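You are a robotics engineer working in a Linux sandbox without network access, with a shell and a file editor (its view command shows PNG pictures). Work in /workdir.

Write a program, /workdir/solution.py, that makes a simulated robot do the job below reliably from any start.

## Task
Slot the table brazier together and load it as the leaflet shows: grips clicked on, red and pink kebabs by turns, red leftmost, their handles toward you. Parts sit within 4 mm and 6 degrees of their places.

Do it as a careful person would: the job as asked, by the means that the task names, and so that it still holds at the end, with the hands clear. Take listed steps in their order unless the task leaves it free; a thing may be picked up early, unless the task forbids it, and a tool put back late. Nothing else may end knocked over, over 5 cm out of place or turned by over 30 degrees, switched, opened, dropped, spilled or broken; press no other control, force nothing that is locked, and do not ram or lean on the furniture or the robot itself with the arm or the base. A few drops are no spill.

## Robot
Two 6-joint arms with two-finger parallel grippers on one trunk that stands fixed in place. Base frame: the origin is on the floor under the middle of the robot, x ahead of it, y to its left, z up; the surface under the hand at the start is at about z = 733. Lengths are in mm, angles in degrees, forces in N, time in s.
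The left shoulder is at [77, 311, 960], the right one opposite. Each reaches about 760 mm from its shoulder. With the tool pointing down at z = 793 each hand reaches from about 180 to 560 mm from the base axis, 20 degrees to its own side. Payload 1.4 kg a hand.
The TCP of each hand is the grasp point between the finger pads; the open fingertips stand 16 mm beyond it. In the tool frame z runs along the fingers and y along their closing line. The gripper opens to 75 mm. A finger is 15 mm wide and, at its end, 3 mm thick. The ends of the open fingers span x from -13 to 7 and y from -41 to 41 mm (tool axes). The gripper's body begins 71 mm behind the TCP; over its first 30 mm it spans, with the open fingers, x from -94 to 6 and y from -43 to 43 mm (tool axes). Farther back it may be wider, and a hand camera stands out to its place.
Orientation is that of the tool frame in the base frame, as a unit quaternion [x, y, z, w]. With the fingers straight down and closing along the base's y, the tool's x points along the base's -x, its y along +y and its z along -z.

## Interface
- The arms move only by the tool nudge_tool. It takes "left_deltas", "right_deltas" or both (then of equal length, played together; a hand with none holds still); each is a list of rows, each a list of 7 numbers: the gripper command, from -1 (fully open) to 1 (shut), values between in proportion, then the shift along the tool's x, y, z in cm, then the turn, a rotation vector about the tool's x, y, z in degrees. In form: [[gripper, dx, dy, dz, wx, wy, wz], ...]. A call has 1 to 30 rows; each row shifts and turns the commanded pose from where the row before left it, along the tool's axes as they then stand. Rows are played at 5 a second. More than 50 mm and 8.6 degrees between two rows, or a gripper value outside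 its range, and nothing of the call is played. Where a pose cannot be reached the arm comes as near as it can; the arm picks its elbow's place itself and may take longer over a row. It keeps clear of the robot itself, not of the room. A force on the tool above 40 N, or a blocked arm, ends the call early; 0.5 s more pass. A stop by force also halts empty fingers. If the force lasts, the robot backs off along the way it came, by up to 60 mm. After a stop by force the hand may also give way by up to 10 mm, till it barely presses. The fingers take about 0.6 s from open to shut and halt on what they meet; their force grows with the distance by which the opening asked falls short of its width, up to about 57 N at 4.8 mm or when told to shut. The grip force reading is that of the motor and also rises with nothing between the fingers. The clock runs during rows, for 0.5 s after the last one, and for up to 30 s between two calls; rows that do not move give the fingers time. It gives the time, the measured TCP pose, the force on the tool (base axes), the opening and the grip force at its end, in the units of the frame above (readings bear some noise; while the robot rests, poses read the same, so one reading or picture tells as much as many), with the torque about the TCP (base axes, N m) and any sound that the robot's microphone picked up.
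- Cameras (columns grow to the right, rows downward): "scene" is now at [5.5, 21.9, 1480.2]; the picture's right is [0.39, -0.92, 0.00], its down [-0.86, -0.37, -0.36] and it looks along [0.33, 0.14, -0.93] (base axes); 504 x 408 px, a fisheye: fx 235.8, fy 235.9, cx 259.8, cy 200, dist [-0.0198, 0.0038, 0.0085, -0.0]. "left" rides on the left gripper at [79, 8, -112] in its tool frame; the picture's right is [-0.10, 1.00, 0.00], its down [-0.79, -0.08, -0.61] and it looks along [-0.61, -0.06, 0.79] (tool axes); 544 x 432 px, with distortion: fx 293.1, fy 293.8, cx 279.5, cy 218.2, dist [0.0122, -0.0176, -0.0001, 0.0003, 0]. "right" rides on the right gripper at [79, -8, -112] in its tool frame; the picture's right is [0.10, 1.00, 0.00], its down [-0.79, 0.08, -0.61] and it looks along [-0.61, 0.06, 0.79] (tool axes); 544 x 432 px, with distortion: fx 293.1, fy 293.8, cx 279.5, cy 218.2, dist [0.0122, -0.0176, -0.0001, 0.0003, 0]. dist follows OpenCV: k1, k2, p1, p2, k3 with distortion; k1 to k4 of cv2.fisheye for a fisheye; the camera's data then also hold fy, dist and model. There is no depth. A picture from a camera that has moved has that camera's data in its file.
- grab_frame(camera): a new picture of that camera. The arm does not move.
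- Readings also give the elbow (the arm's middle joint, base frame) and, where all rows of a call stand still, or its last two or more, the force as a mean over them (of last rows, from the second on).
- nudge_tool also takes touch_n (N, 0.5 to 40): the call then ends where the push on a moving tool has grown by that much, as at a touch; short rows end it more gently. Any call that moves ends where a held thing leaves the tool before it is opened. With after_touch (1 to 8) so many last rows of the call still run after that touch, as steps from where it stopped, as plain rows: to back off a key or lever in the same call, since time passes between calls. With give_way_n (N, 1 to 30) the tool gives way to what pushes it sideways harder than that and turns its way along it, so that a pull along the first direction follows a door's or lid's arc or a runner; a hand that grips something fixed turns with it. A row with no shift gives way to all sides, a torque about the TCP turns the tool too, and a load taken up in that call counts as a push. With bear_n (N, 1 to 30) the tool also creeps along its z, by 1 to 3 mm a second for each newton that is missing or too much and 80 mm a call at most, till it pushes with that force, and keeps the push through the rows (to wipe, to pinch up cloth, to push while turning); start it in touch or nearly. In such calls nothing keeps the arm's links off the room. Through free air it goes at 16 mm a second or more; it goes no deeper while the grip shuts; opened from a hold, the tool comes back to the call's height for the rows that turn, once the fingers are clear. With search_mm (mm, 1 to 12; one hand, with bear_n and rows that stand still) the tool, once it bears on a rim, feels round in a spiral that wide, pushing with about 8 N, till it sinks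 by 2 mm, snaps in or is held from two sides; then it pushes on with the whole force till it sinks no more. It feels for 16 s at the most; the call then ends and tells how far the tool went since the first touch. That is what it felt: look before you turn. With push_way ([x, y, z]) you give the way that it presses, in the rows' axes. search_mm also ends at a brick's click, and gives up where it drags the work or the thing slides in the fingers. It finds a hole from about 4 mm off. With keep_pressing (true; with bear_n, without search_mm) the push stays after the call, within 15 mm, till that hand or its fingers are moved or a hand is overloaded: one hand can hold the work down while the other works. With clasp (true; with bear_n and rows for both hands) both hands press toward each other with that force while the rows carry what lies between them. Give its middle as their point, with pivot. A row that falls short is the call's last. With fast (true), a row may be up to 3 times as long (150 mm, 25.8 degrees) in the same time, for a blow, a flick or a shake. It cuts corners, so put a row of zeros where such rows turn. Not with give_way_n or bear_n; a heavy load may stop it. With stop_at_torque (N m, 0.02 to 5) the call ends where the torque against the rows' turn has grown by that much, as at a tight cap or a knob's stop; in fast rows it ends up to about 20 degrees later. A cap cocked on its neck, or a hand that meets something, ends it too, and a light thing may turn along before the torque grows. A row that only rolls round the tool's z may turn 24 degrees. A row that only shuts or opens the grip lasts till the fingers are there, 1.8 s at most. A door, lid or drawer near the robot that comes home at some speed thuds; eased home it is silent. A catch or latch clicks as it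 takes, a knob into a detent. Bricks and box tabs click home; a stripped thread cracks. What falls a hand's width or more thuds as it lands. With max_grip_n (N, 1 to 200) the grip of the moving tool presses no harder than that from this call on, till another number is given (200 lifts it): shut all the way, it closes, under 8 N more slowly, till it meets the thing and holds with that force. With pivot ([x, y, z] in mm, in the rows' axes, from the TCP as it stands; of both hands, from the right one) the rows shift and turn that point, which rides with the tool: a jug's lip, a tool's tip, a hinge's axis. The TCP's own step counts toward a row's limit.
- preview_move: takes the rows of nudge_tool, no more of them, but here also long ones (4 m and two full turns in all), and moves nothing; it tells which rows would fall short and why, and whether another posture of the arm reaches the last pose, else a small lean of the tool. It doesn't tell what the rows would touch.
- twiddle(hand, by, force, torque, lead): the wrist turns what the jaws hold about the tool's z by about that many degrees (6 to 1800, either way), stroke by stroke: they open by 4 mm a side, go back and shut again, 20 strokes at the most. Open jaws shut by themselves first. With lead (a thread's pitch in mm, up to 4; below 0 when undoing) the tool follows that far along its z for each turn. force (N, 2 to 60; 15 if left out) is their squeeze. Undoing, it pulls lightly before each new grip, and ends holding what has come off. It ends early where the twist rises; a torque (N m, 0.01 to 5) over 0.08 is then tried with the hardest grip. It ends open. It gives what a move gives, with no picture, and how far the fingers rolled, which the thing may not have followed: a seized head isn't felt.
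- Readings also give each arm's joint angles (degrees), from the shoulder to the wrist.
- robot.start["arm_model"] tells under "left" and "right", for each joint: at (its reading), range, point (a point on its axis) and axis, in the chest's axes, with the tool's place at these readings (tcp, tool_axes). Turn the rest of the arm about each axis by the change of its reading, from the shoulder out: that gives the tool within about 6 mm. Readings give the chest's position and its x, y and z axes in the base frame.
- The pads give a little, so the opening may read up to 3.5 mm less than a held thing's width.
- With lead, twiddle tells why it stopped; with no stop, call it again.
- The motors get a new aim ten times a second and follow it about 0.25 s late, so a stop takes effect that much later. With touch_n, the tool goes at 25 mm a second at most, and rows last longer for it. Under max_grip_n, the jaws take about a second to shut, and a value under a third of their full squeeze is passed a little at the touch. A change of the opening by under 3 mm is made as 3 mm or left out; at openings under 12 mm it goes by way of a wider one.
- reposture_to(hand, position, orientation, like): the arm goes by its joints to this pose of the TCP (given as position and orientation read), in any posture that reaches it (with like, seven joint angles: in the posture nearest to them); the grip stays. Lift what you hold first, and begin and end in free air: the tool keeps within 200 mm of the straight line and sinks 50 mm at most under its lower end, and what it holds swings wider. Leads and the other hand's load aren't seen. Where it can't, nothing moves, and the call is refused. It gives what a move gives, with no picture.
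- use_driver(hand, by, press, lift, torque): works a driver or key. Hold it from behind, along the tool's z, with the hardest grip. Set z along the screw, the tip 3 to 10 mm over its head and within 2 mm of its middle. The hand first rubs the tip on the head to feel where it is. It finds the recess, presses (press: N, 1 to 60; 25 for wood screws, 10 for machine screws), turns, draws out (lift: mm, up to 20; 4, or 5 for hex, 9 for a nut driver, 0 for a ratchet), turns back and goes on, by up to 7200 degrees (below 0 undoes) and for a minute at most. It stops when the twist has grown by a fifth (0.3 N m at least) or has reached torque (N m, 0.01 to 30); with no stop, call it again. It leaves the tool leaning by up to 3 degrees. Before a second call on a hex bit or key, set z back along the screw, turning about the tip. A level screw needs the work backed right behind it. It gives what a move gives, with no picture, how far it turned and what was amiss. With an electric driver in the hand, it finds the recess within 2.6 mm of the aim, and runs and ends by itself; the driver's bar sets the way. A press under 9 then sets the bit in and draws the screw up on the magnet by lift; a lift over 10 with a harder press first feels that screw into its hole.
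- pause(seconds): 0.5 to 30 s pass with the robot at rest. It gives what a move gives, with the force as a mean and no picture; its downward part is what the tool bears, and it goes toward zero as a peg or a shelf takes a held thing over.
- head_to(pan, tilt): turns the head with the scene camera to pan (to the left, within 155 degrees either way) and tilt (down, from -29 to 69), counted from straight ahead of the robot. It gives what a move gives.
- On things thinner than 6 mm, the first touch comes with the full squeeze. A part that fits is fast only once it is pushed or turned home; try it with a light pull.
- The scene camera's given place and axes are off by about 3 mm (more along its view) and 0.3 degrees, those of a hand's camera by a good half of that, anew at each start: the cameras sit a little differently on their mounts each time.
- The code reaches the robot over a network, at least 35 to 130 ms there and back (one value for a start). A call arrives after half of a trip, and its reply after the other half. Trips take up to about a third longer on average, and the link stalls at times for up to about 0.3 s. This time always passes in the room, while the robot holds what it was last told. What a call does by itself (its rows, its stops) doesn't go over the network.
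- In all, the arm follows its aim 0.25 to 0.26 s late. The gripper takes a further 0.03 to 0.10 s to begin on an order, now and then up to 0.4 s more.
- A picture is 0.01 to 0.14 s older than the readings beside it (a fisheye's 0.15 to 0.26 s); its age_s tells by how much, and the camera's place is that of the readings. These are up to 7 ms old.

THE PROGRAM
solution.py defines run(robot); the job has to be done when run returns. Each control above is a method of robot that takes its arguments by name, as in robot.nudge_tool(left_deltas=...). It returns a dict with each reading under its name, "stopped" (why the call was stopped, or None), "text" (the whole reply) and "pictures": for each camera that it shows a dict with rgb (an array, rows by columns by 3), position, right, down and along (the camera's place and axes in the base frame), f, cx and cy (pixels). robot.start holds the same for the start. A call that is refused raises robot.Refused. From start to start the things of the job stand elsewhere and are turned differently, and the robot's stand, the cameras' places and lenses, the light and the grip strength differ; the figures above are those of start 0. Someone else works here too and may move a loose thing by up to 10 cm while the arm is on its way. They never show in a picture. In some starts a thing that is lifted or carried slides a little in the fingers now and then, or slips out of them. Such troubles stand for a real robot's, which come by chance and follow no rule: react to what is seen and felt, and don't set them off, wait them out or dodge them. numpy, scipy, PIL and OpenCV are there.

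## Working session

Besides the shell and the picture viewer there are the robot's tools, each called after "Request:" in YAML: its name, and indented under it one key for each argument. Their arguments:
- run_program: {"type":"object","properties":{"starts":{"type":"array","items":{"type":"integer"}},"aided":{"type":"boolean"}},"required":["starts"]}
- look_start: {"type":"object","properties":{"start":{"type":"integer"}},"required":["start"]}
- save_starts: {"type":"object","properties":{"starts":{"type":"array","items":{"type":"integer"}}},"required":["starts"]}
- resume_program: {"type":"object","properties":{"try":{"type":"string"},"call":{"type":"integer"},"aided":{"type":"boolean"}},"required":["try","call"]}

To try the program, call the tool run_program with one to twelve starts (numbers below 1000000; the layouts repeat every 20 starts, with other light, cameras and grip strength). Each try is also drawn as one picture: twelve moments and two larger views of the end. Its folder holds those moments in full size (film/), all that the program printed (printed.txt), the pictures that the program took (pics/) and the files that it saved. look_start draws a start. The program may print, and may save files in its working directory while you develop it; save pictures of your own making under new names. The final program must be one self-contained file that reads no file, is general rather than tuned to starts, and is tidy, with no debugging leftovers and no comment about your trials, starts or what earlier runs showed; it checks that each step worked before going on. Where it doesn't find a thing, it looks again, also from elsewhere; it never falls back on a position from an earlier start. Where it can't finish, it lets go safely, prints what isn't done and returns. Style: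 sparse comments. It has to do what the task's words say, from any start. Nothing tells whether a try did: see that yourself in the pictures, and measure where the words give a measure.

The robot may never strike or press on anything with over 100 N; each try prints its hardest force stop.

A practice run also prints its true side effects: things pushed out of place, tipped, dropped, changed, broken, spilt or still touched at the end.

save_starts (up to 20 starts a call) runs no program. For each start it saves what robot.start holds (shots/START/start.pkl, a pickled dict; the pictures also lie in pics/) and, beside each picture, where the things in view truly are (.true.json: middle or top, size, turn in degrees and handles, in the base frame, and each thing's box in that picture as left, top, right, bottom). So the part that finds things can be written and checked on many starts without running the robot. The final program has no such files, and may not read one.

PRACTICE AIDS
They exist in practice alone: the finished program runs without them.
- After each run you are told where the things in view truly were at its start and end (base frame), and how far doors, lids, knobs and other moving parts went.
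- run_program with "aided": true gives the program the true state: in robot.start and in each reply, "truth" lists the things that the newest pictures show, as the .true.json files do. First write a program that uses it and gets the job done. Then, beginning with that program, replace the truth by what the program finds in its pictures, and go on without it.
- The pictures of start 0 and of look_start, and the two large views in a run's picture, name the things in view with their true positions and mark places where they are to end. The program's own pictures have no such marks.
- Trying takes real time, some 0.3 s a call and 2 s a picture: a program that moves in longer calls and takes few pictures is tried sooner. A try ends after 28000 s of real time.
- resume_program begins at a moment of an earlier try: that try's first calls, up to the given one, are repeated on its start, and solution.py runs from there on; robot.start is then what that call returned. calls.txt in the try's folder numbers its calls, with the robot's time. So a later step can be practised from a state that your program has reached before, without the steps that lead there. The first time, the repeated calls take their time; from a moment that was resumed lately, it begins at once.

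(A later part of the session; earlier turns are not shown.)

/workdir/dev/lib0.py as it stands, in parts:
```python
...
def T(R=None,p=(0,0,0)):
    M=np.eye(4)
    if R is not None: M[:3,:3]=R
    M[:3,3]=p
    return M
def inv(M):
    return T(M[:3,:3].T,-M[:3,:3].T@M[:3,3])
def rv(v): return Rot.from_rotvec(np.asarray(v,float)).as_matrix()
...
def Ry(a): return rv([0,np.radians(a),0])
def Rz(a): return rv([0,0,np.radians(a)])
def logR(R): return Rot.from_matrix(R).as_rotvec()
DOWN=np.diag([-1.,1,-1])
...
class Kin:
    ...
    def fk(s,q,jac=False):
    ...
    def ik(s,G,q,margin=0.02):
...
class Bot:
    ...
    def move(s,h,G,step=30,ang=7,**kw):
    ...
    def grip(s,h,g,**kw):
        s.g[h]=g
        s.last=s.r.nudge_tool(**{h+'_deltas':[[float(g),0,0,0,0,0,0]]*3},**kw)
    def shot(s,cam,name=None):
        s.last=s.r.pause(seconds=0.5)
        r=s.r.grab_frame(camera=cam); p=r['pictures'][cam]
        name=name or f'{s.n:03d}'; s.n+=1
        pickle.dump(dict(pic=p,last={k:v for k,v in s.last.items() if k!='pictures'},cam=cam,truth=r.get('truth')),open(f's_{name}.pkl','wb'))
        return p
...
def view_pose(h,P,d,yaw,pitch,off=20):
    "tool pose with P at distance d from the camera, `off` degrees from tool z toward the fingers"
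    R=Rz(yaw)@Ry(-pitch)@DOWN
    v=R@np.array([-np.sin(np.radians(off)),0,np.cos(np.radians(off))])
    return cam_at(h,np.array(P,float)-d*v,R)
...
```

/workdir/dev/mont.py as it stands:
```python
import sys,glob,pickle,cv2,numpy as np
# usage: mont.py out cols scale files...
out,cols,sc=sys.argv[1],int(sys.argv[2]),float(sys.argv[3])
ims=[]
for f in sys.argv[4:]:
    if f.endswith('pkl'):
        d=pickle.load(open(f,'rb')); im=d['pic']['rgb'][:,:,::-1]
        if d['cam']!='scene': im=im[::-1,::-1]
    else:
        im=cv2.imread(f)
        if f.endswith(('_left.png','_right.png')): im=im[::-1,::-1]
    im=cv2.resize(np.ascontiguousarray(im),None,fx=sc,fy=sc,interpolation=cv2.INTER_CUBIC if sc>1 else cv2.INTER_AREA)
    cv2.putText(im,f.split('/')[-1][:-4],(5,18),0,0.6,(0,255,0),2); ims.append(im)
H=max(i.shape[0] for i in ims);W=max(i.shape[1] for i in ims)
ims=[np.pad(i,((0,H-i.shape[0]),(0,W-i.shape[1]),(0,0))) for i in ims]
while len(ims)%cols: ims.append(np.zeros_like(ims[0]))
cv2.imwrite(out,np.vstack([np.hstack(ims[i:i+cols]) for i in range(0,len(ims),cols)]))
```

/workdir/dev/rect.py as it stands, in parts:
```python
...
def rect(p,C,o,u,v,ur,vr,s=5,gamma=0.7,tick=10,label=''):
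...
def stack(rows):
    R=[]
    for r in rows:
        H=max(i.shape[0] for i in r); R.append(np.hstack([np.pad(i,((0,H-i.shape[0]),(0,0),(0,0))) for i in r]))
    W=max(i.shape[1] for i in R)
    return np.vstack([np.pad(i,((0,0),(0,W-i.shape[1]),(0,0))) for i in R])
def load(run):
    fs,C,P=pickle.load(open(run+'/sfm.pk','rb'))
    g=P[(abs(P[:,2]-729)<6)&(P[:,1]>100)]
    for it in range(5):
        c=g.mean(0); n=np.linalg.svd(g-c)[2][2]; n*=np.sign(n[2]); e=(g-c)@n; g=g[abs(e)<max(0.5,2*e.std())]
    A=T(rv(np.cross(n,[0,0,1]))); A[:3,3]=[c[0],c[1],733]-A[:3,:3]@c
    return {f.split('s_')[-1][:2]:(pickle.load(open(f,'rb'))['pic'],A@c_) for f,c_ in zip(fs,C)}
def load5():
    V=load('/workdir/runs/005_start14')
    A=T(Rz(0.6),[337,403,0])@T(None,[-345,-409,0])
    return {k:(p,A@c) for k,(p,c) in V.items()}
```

View /workdir/v/a.png

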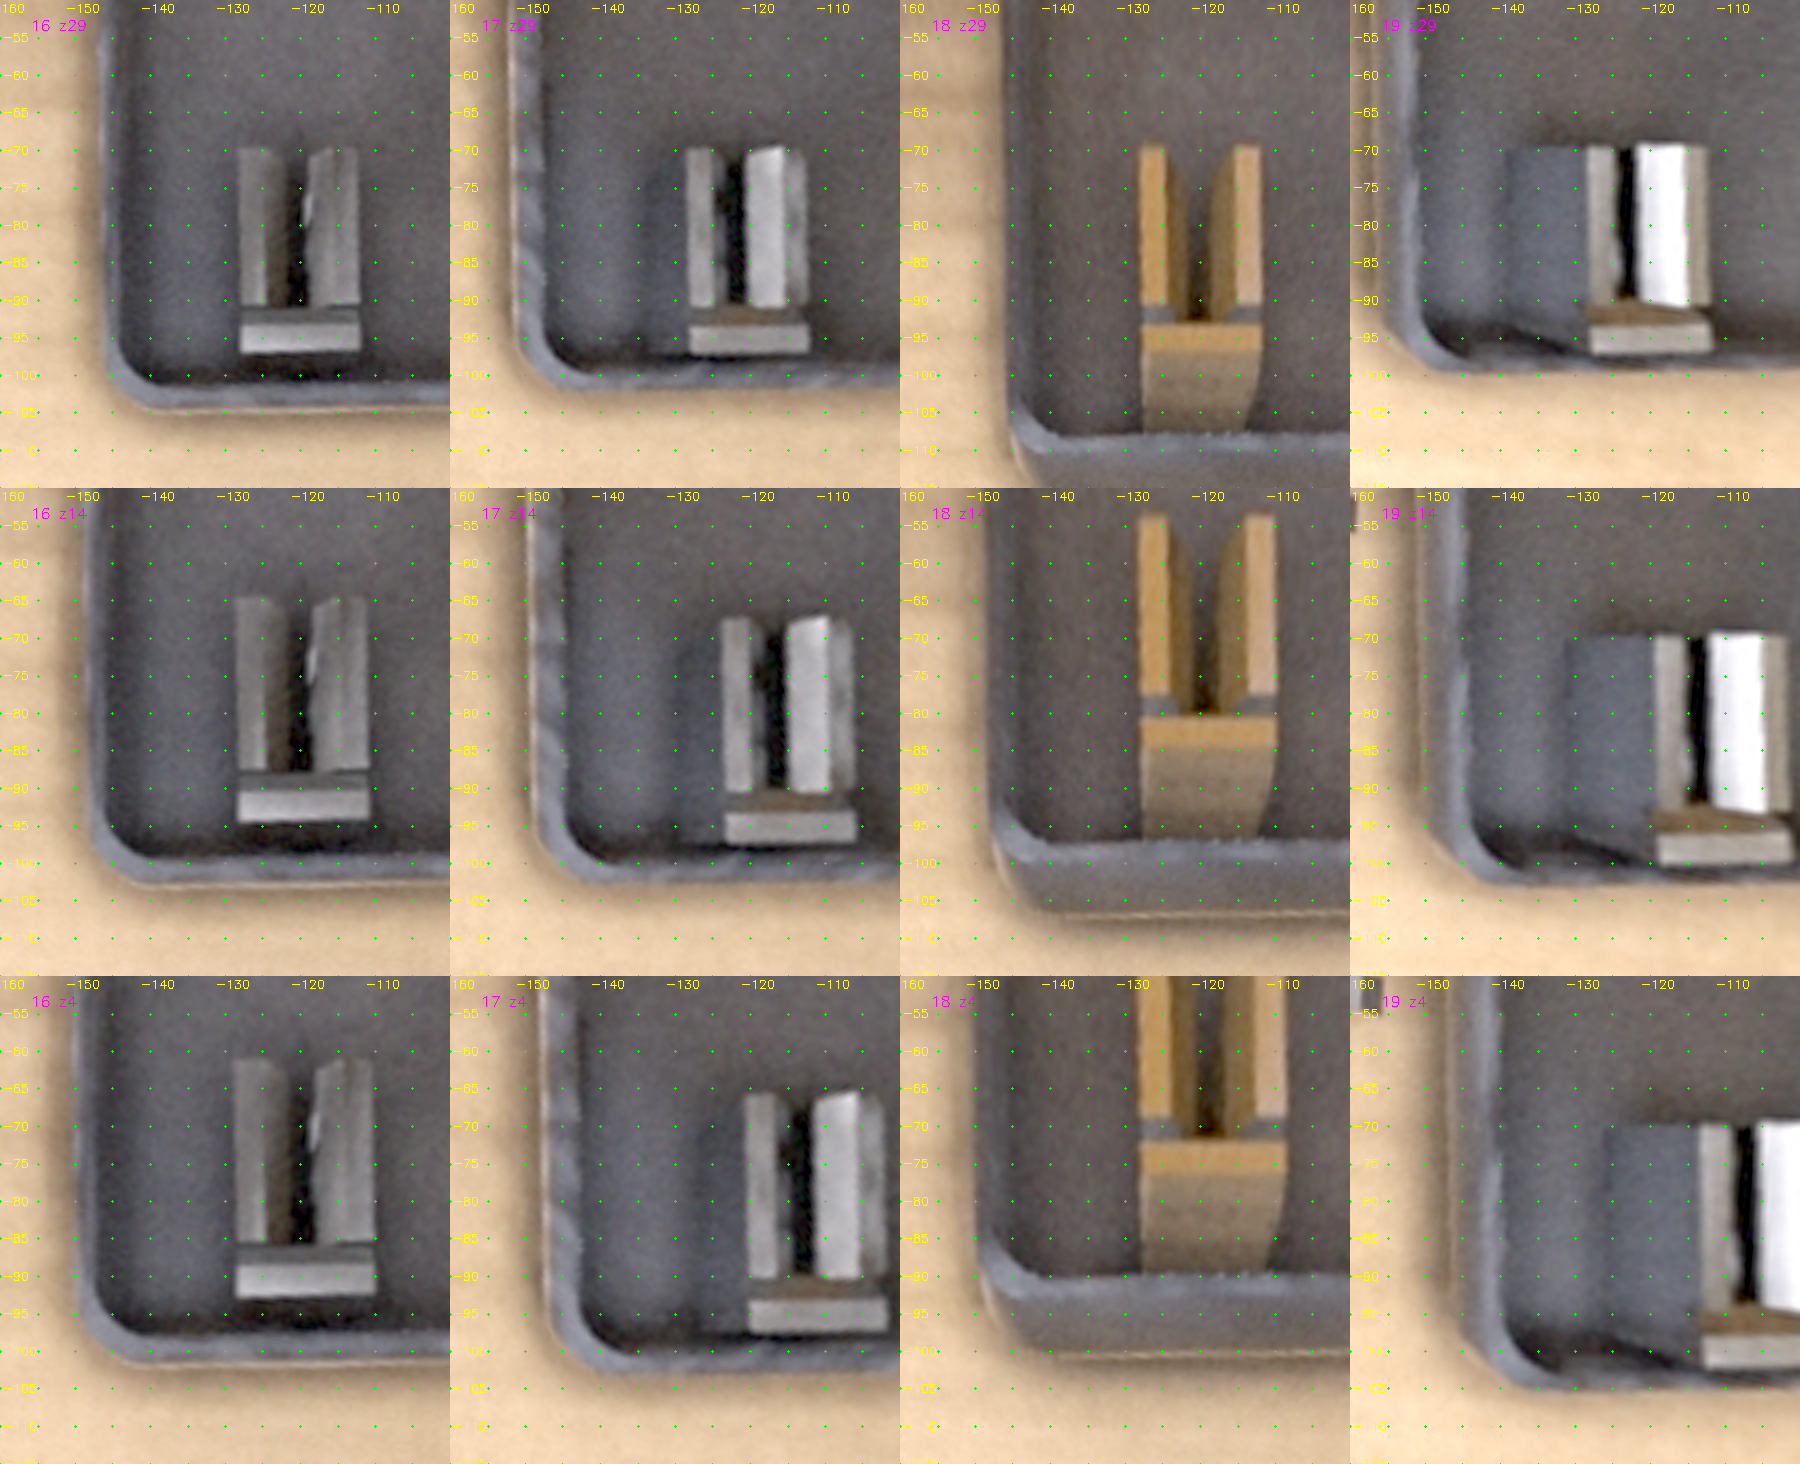

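```bash
cd /workdir
cat > /tmp/t.py <<'EOF'
import sys; sys.path.insert(0,'/workdir/dev')
from rect import *
V=load5()
B=T(Rz(-2),[493,-195,733])
u,v=B[:3,0],B[:3,1]
rows=[[rect(*V[k],B[:3,3]+[0,0,z],u,v,(-150,150),(-70,30),3.1,gamma=0.8,tick=10,label=f'{k} z{z}') for k in ('27','28')] for z in (18,25)]
rows.append([rect(*V[k],B[:3,3]+[0,0,z],u,v,(-150,150),(-25,75),3.1,gamma=0.8,tick=10,label=f'{k} z{z}') for k,z in (('26',18),('29',25))])
B=T(Rz(66),[304,-167,733]);u,v=B[:3,0],B[:3,1]
rows.append([rect(*V[k],B[:3,3]+[0,0,13],u,v,(-48,48),(-35,35),6,gamma=0.7,tick=5,label=f'{k}') for k in ('31','33','32')])
cv2.imwrite('v/a.png',stack(rows))
# leaflet
p,C=V['25']
ims=[cv2.resize(np.ascontiguousarray(V[k][0]['rgb'][::-1,::-1,::-1][200:]),None,fx=1.7,fy=1.7,interpolation=cv2.INTER_CUBIC) for k in ('25','38')]
cv2.imwrite('v/b.png',np.hstack(ims))
EOF
python3 /tmp/t.py
```

```text
(no output)
```

View /workdir/v/a.png

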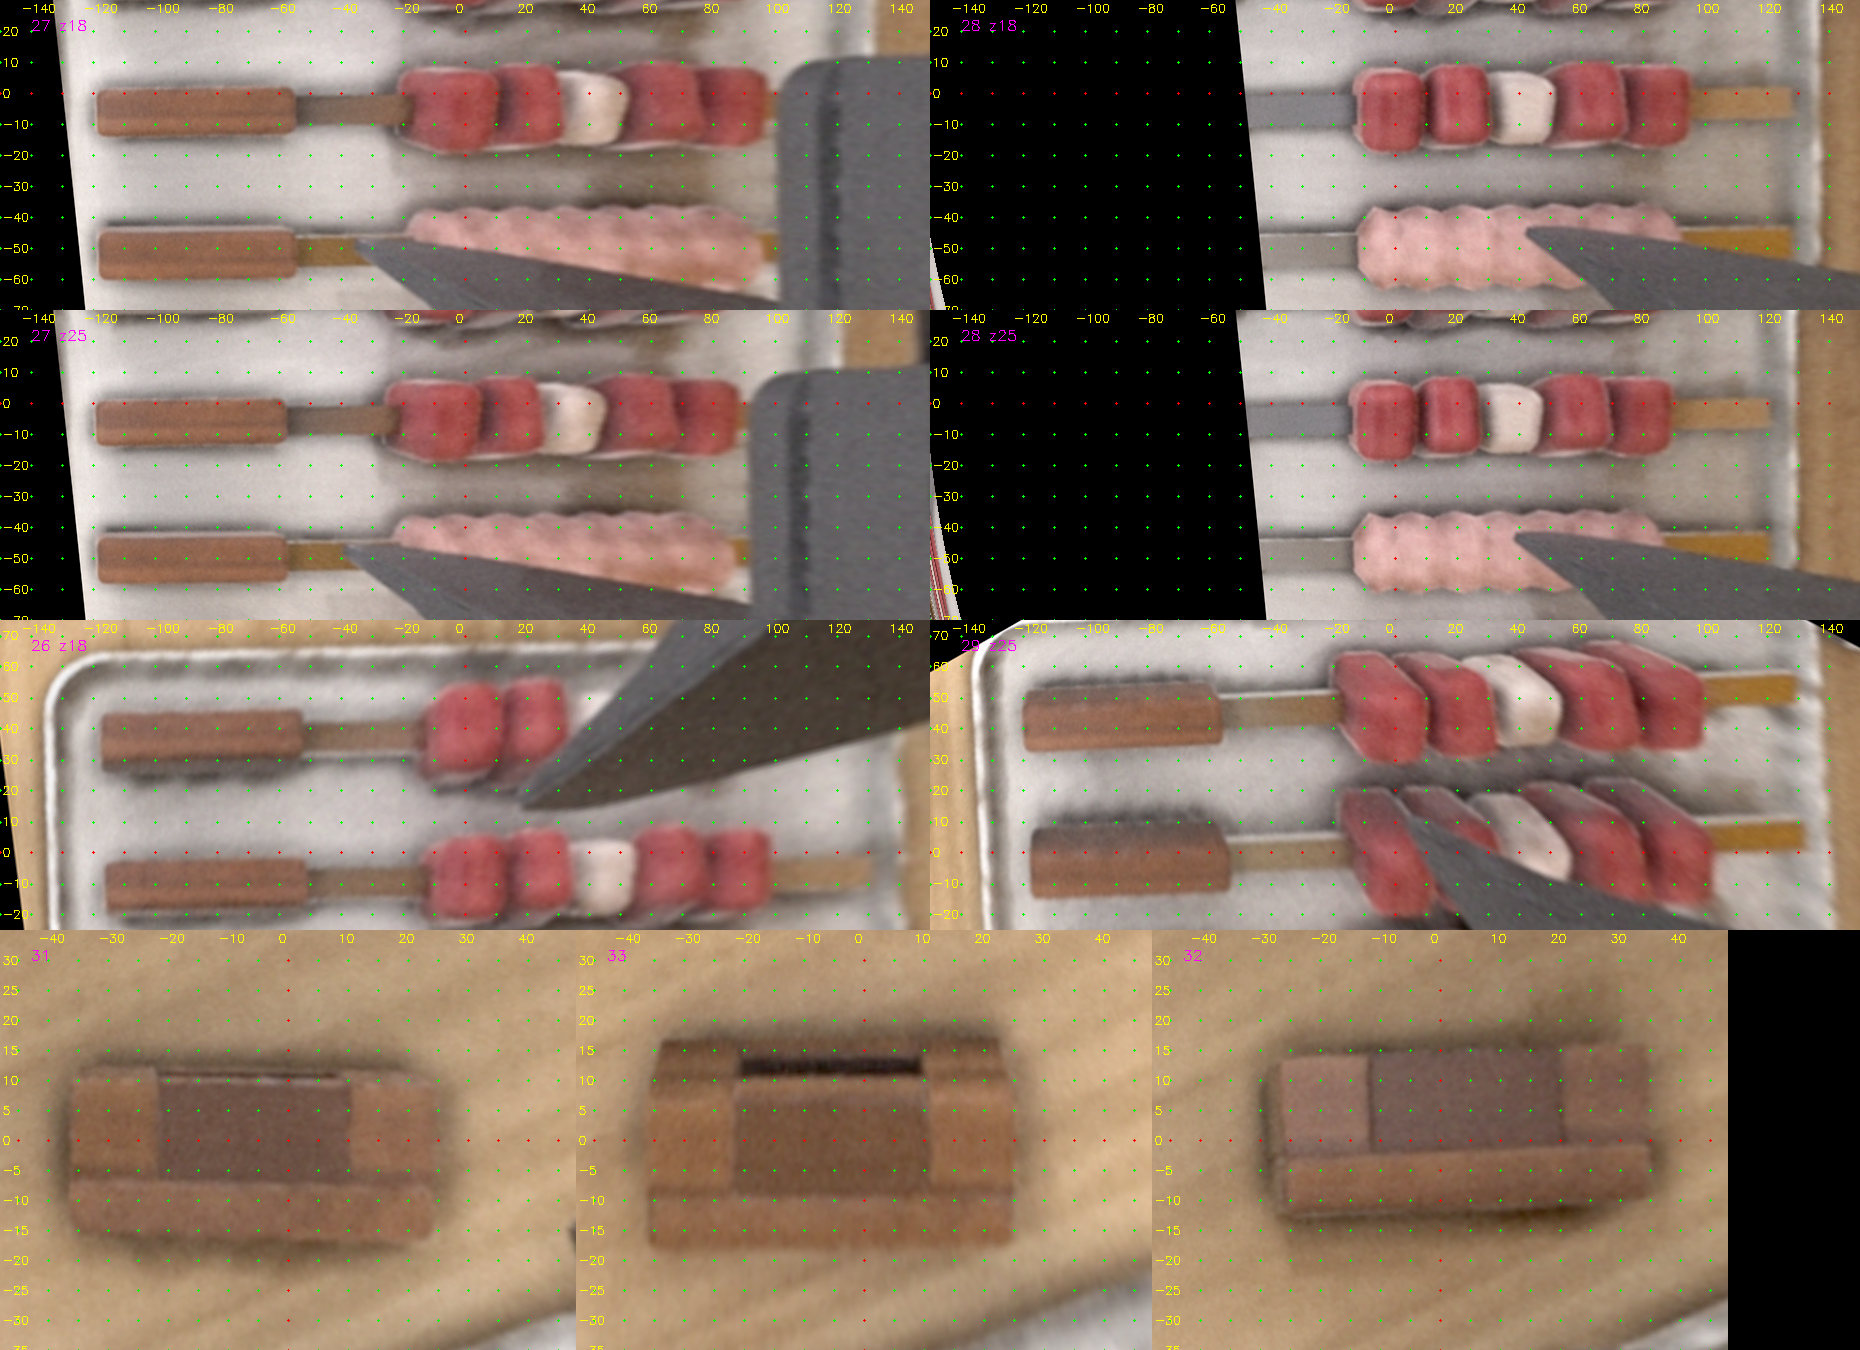

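View /workdir/v/b.png

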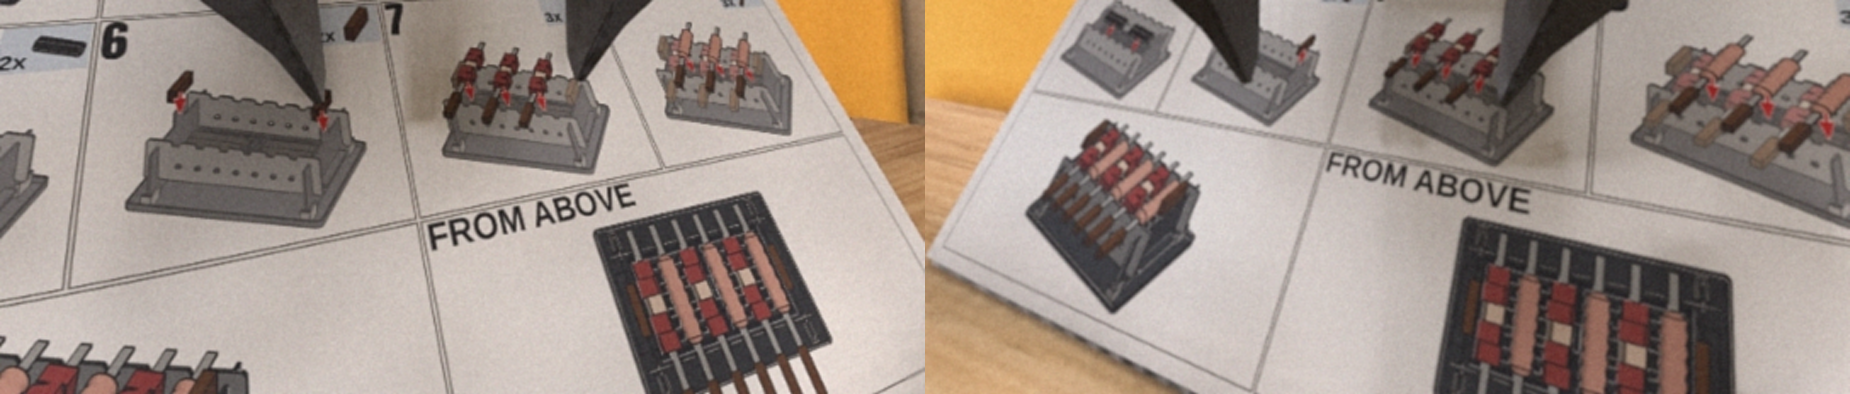

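```bash
cd /workdir
cat > /tmp/t.py <<'EOF'
import sys; sys.path.insert(0,'/workdir/dev')
from rect import *
V=load5()
fs,C,P=pickle.load(open('runs/005_start14/sfm.pk','rb'))
A=V['00'][1]@inv(C[0]); P=P@A[:3,:3].T+A[:3,3]
g=P[(P[:,0]>660)&(P[:,2]>745)&(P[:,0]<900)&(abs(P[:,1]-56)<200)]
for it in range(10):
    c=g.mean(0); n=np.linalg.svd(g-c)[2][2]; e=(g-c)@n; g=g[abs(e)<max(0.5,2*e.std())]
n*=np.sign(n[2]); u=np.cross([0,0,1],n);u/=np.linalg.norm(u); v=np.cross(n,u); print(c,n,u,v,g.min(0),g.max(0))
o=c+v*((775-c[2])/v[2]); o=o+u*((-40-o[1])/u[1]); print(o)
cv2.imwrite('v/a.png',stack([[rect(*V['25'],o,u,v,(-60,60),(-50,60),7.5,tick=50),rect(*V['38'],o,u,v,(-60,60),(-50,60),7.5,tick=50)],
 [rect(*V['24'],o,u,v,(-250,-30),(40,150),6.4,tick=500)]]))
EOF
python3 /tmp/t.py
```

```text
[741.85173945  35.84149707 849.59015383] [-0.85801336  0.05670715  0.51048738] [-0.06594735 -0.9978231   0.        ] [ 0.5093761  -0.03366529  0.85988524] [ 689.92105915 -143.05005997  750.63700364] [833.39402599 252.22635238 989.5434286 ]
[692.46079836 -40.         775.        ]
```

View /workdir/v/a.png

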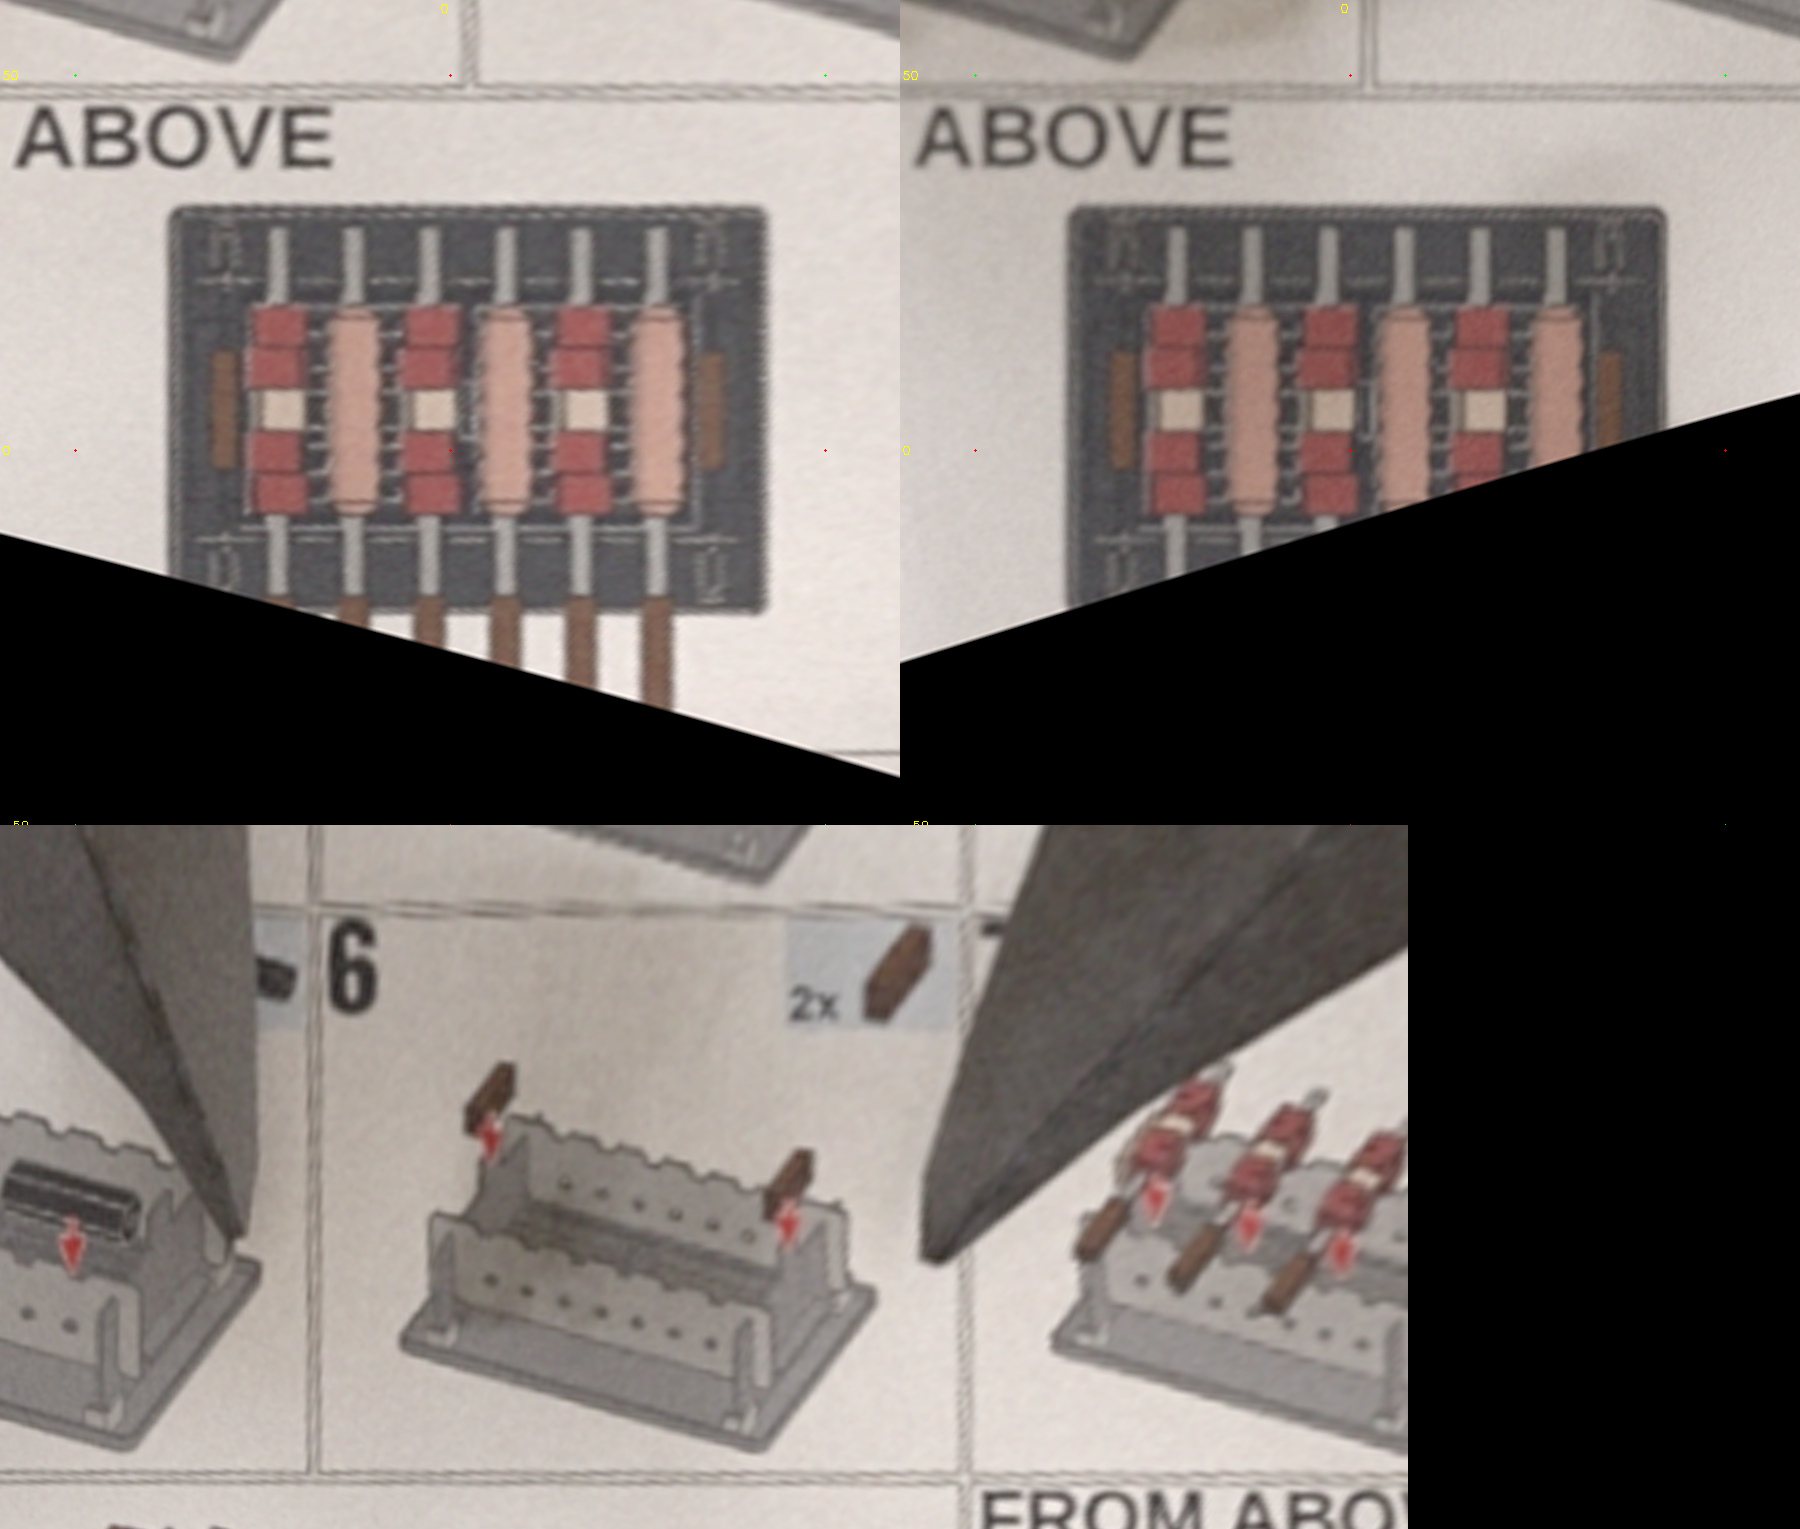

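```bash
cd /workdir
cat > /tmp/t.py <<'EOF'
import sys,glob; sys.path.insert(0,'/workdir/dev')
from rect import *
from scipy.optimize import least_squares
np.set_printoptions(suppress=True,linewidth=200)
V=load5()
D={f.split('s_')[-1][:2]:pickle.load(open(f,'rb')) for f in sorted(glob.glob('runs/005_start14/s_*.pkl'))}
am=pickle.load(open('shots/14/start.pkl','rb'))['arm_model']
h='left';k=Kin(am[h],np.array([0,0,960.]))
ks=[x for x in D if D[x]['cam']==h and x!='13']
data=[]
for x in ks:
    d=D[x];p=d['pic'];l=d['last']
    Tr=T(Rot.from_quat(l[h+'_orientation']).as_matrix(),l[h+'_position'])
    Cr=T(np.array([p[a] for a in('right','down','along')]).T,p['position'])
    q=np.radians(np.array(l[h+'_joint angles'])[[0,1,3,4,5,6]])
    M=inv(Tr)@Cr
    Tt=V[x][1]@inv(M)
    print(x,np.degrees(q).round(0),'tcp err',(Tt[:3,3]-Tr[:3,3]).round(1),'rot',np.degrees(logR(Tt[:3,:3]@Tr[:3,:3].T)).round(1),'tool',np.degrees(logR(Tr[:3,:3].T@Tt[:3,:3])).round(1),'fk',(k.fk(q)[:3,3]-Tr[:3,3]).round(1),M[:3,3].round(1))
    data.append((q,Tr,Tt))
def X(v): return T(rv(np.radians(v[3:6])),v[:3])
def res(x,sag):
    out=[]
    for q,Tr,Tt in data:
        A,J=k.fk(q,True)
        g=J[2]/400
        P=X(x[6:12])@k.fk(q+np.radians(x[:6]+sag*x[18:24]*g))@inv(A)@Tr@X(x[12:18])
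        out.append(np.r_[P[:3,3]-Tt[:3,3],np.degrees(logR(P[:3,:3]@Tt[:3,:3].T))*3])
    return np.r_[np.ravel(out),x[:6]/4,x[6:9]/10,x[9:12]/1,x[12:15]/3,x[15:18]/1,x[18:24]/3]
for sag in(0,1):
    r=least_squares(res,np.zeros(24),args=(sag,)); print(r.x.reshape(-1,6).round(2)); e=r.fun[:6*len(data)].reshape(-1,6); print(e.std(0).round(2))
print((e/[1,1,1,3,3,3]).round(2))
EOF
python3 /tmp/t.py
```

```text
00 [-16.  20. 110.  50.  90. -16.] tcp err [-0.4 -4.4  7.2] rot [0.8 3.7 1.7] tool [-0.8  3.7 -1.7] fk [ 0.3 -0.1  0.3] [  78.5    7.4 -110.7]
01 [-25.  24. 111.  44.  90.  34.] tcp err [ 0.2 -8.1  4.8] rot [0.4 3.2 2.1] tool [-3.   1.3 -2.1] fk [-0.2  0.3  0. ] [  78.8    7.5 -110.5]
02 [-10.  15. 125.  40.  90. -79.] tcp err [-0.4 -0.3  6.4] rot [1.1 3.6 1.8] tool [ 3.   2.3 -1.8] fk [-0.1 -0.3 -0.1] [  78.3    7.9 -110.2]
03 [-21.   5. 137.  20.  83. -20.] tcp err [-3.  -4.6  2.9] rot [-0.4  4.1  2.4] tool [-0.5  4.1 -2.4] fk [0.2 0.3 0.2] [  79.1    7.5 -110.6]
04 [-20.  18. 109.  34.  83. -19.] tcp err [-2.4 -4.   1.5] rot [-0.3  4.1  2.5] tool [-0.5  4.1 -2.4] fk [-0.2  0.1 -0.1] [  79.5    7.1 -110.4]
05 [-24.   6. 132.  11.  77. -20.] tcp err [-2.2 -6.  -2.6] rot [-1.2  4.2  2.5] tool [-0.5  4.2 -2.7] fk [0.3 0.2 0.3] [  79.7    7.5 -110.8]
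06 [-35.  23. 115.  13.  71. -30.] tcp err [-1.6 -7.4 -3.8] rot [-2.1  4.1  2.6] tool [ 0.2  4.1 -3.2] fk [-0.1  0.6  0. ] [  79.5    8.  -110.8]
07 [ -6.  11. 132.   2.  87.  -5.] tcp err [-1.9 -1.5 -2.2] rot [0.1 3.9 2.5] tool [-1.5  3.9 -2. ] fk [-0.4 -0.2 -0.1] [  79.9    7.5 -110.6]
08 [-17.  27.  91.  34.  82. -15.] tcp err [-1.8 -3.9 -2. ] rot [-0.4  4.2  2.6] tool [-0.9  4.2 -2.4] fk [-0.1 -0.4 -0.6] [  79.6    7.9 -110.4]
16 [10. 46. 82. 52. 90. 10.] tcp err [1.1 2.9 4.5] rot [2.3 3.5 1.9] tool [-2.3  3.5 -1.9] fk [0.3 0.1 0.3] [  78.3    7.5 -110.7]
17 [ 18.  41.  91.  48.  90. -42.] tcp err [1.6 6.1 4.9] rot [2.7 2.7 1.9] tool [ 1.   3.7 -1.9] fk [-0.2  0.3 -0.1] [  78.8    8.1 -110.7]
18 [ 12.  23. 121.  11.  95.  11.] tcp err [-1.5  1.6  0.3] rot [1.8 3.4 2.2] tool [-2.6  3.4 -1.3] fk [-0.5 -0.2 -0.1] [  79.2    7.4 -110.7]
19 [ 14.  31. 106.  40.  80. -76.] tcp err [0.6 5.4 3.7] rot [3.  3.1 1.9] tool [ 2.7  3.  -2.4] fk [ 0.4 -0.2  0.3] [  78.8    8.1 -110.6]
21 [ 26.  27. 112.  41.  90.   7.] tcp err [2.5 5.4 5.4] rot [3.5 1.9 1.6] tool [-2.6  3.  -1.6] fk [0.3 0.3 0.1] [  78.6    7.8 -110.8]
22 [14. 51. 55. 19. 85. -4.] tcp err [  2.8  -0.  -12.8] rot [1.  4.3 2.5] tool [-1.7  4.4 -1.9] fk [0.1 0.4 0.7] [  80.1    7.8 -110.8]
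23 [22. 60. 38. 27. 91.  1.] tcp err [  2.7   6.  -16.3] rot [1.4 4.3 2.9] tool [-2.3  4.6 -1.8] fk [-0.1 -0.2  0.2] [  80.4    7.9 -111.1]
24 [14. 53. 63. 10. 85. -3.] tcp err [  2.7   3.1 -14.4] rot [1.  4.4 2.8] tool [-2.   4.5 -2.1] fk [-0.  -0.4 -0.2] [  80.4    7.8 -110.7]
25 [22. 60. 49. 15. 91.  1.] tcp err [  2.8   1.4 -14.1] rot [1.4 4.1 2.4] tool [-1.9  4.4 -1.4] fk [0.  0.3 0.4] [  80.     7.6 -111.1]
[[-0.68  1.52 -0.42  2.79  1.6   1.81]
 [13.44 -0.47  3.92  0.23 -0.23 -0.67]
 [ 1.88  0.82 -3.41 -0.06  0.17 -0.13]
 [ 0.    0.    0.    0.    0.    0.  ]]
[0.56 1.13 0.75 0.68 1.16 0.5 ]
[[-0.69  0.66  0.22  2.86  1.85  1.81]
 [14.06 -2.73  5.44  0.09 -0.29 -0.72]
 [ 2.4   0.68 -0.51  0.09  0.16 -0.12]
 [-0.   -0.53  1.03 -2.43 -2.02 -0.01]]
[0.48 1.13 0.59 0.37 0.54 0.45]
[[-0.63  0.47 -0.13  0.04 -0.07  0.12]
 [-0.22  0.77  0.26 -0.16  0.42 -0.26]
 [-0.2  -0.06  0.3   0.19 -0.01  0.05]
 [ 0.42 -0.64 -0.03  0.1  -0.1  -0.13]
 [ 0.33 -0.82 -0.04  0.1  -0.06 -0.13]
 [ 0.52  0.46  0.8   0.05 -0.    0.  ]
 [-0.11 -0.79  0.29  0.12  0.1  -0.09]
 [ 0.33 -0.15 -0.26  0.03  0.11  0.02]
 [ 0.1  -0.19 -0.57  0.01 -0.06 -0.06]
 [-1.23 -1.16 -0.5   0.19 -0.53 -0.06]
 [-0.28 -0.91  0.23  0.22 -0.05 -0.02]
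 [ 0.58  0.71 -0.69 -0.06 -0.09  0.18]
 [ 0.77  0.43 -0.28 -0.05  0.15  0.05]
 [ 0.17  0.12  0.25 -0.15  0.13  0.23]
 [-0.11  2.24 -1.01 -0.16  0.15  0.05]
 [ 0.2  -2.38  1.44 -0.11 -0.12 -0.34]
 [-0.6  -0.57  0.61 -0.14  0.05 -0.24]
 [-0.17  2.49 -0.73 -0.09  0.09  0.13]]
```

```bash
cd /workdir
cat > solution.py <<'EOF'
import sys; sys.path.insert(0,'/workdir/dev')
from lib0 import *
def run(robot):
    b=Bot(robot)
    b.move('right',T(Ry(-70)@DOWN,[480,-300,1100]))
    b.move('left',T(Ry(-70)@DOWN,[480,300,1100]))
    for w in (75,50,25,0):
        for h in('left','right'):
            b.grip(h,1-w/37.5); b.shot(h,f'{h}{w}'); print(h,w,b.last[h+'_grip_width'],b.last[h+'_gripper_force'])
    for h in('left','right'): b.grip(h,-1)
    b.move('left',T(DOWN,[330,130,930]))
    i=0
    G=view_pose('right',[360,130,1040],330,70,60,off=18)
    print(b.kin['right'].ik(G,b.q('right')),G.round(2))
    b.move('right',G)
    for yaw in (0,45,-45,-90,-135):
        b.move('left',T(Rz(yaw)@DOWN,np.array([374,130,930])+Rz(yaw)@[-44,0,0])); b.shot('right',f'v{yaw}')
        if yaw in(0,-90):
            b.grip('left',1); b.shot('right',f'c{yaw}'); b.grip('left',-1)
EOF
```

```text
(no output)
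```

Request:
run_program:
  starts: [14]

```text
start 14: the program ran to its end; ended at 61 s after 53 calls; force stops 0; side effects: none; picture: runs/007_start14/film.png
truly, at the start (base frame, mm): brazier base middle [507.0, 110.0, 747.0], turned -88.0 degrees; brazier end plate middle [550.0, 430.0, 801.0], turned -90.0 degrees; notched side plate middle [440.0, 430.0, 776.0], turned -90.0 degrees; brazier end plate middle [605.0, 430.0, 801.0], turned -90.0 degrees; notched side plate middle [495.0, 430.0, 776.0], turned -90.0 degrees; coal grate middle [337.0, 403.0, 749.0], turned -88.0 degrees; charcoal briquette middle [317.0, 172.0, 749.0], turned 111.0 degrees; charcoal briquette middle [330.0, -14.0, 749.0], turned 30.0 degrees; lamb cube kebab middle [495.0, -148.0, 751.0], turned -92.0 degrees; minced kebab middle [492.0, -242.0, 751.0], turned -92.0 degrees; lamb cube kebab middle [493.0, -195.0, 751.0], turned -92.0 degrees; minced kebab middle [488.0, -383.0, 751.0], turned -92.0 degrees; lamb cube kebab middle [489.0, -336.0, 751.0], turned -92.0 degrees; minced kebab middle [491.0, -289.0, 751.0], turned -92.0 degrees; wooden carrying grip middle [304.0, -167.0, 739.0], turned 66.0 degrees; wooden carrying grip middle [281.0, -275.0, 746.0], turned -63.0 degrees
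truly, at the end (base frame, mm): brazier base middle [507.0, 110.0, 747.0], turned -88.0 degrees; brazier end plate middle [550.0, 430.0, 801.0], turned -90.0 degrees; notched side plate middle [440.0, 430.0, 776.0], turned -90.0 degrees; brazier end plate middle [605.0, 430.0, 801.0], turned -90.0 degrees; notched side plate middle [495.0, 430.0, 776.0], turned -90.0 degrees; coal grate middle [337.0, 403.0, 749.0], turned -88.0 degrees; charcoal briquette middle [317.0, 172.0, 749.0], turned 111.0 degrees; charcoal briquette middle [330.0, -14.0, 749.0], turned 30.0 degrees; lamb cube kebab middle [495.0, -148.0, 751.0], turned -92.0 degrees; minced kebab middle [492.0, -242.0, 751.0], turned -92.0 degrees; lamb cube kebab middle [493.0, -195.0, 751.0], turned -92.0 degrees; minced kebab middle [488.0, -383.0, 751.0], turned -92.0 degrees; lamb cube kebab middle [489.0, -336.0, 751.0], turned -92.0 degrees; minced kebab middle [491.0, -289.0, 751.0], turned -92.0 degrees; wooden carrying grip middle [304.0, -167.0, 739.0], turned 66.0 degrees; wooden carrying grip middle [281.0, -275.0, 746.0], turned -63.0 degrees
left 75 75.1 0.1
right 75 75.1 0.0
left 50 50.0 0.0
right 50 50.0 0.0
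left 25 25.1 0.1
right 25 25.1 0.1
left 0 0.0 42.1
right 0 0.0 42.5
(array([ 0.65270366, -0.33387536,  1.84389279,  0.6615029 ,  1.08535026,
       -0.30938678]), np.float64(0.00014156117843657816)) [[-1.70000e-01 -9.40000e-01  3.00000e-01  2.88770e+02]
 [-4.70000e-01  3.40000e-01  8.10000e-01 -4.23200e+01]
 [-8.70000e-01  0.00000e+00 -5.00000e-01  1.12103e+03]
 [ 0.00000e+00  0.00000e+00  0.00000e+00  1.00000e+00]]
```

```bash
cd /workdir; python3 - <<'EOF'
import sys; sys.path.insert(0,'/workdir/dev')
from rect import *
def g(n):
    d=pickle.load(open(f'runs/007_start14/s_{n}.pkl','rb')); im=cv2.resize(np.ascontiguousarray(d['pic']['rgb'][:,:,::-1]),None,fx=1.7,fy=1.7,interpolation=cv2.INTER_CUBIC)
    im=(255*(im/255.)**0.6).astype(np.uint8)
    for x in range(0,544,20):
        for y in range(0,432,20):
            cv2.circle(im,(int((x+.5)*1.7),int((y+.5)*1.7)),1,(0,0,255) if x%100==0 or y%100==0 else (0,255,0),-1)
    return im[220:]
cv2.imwrite('v/a.png',stack([[g('left75'),g('left50')],[g('left25'),g('left0')]]))
EOF
python3 dev/mont.py v/b.png 4 0.85 runs/007_start14/s_v*.pkl runs/007_start14/s_c*.pkl
```

```text
(no output)
```

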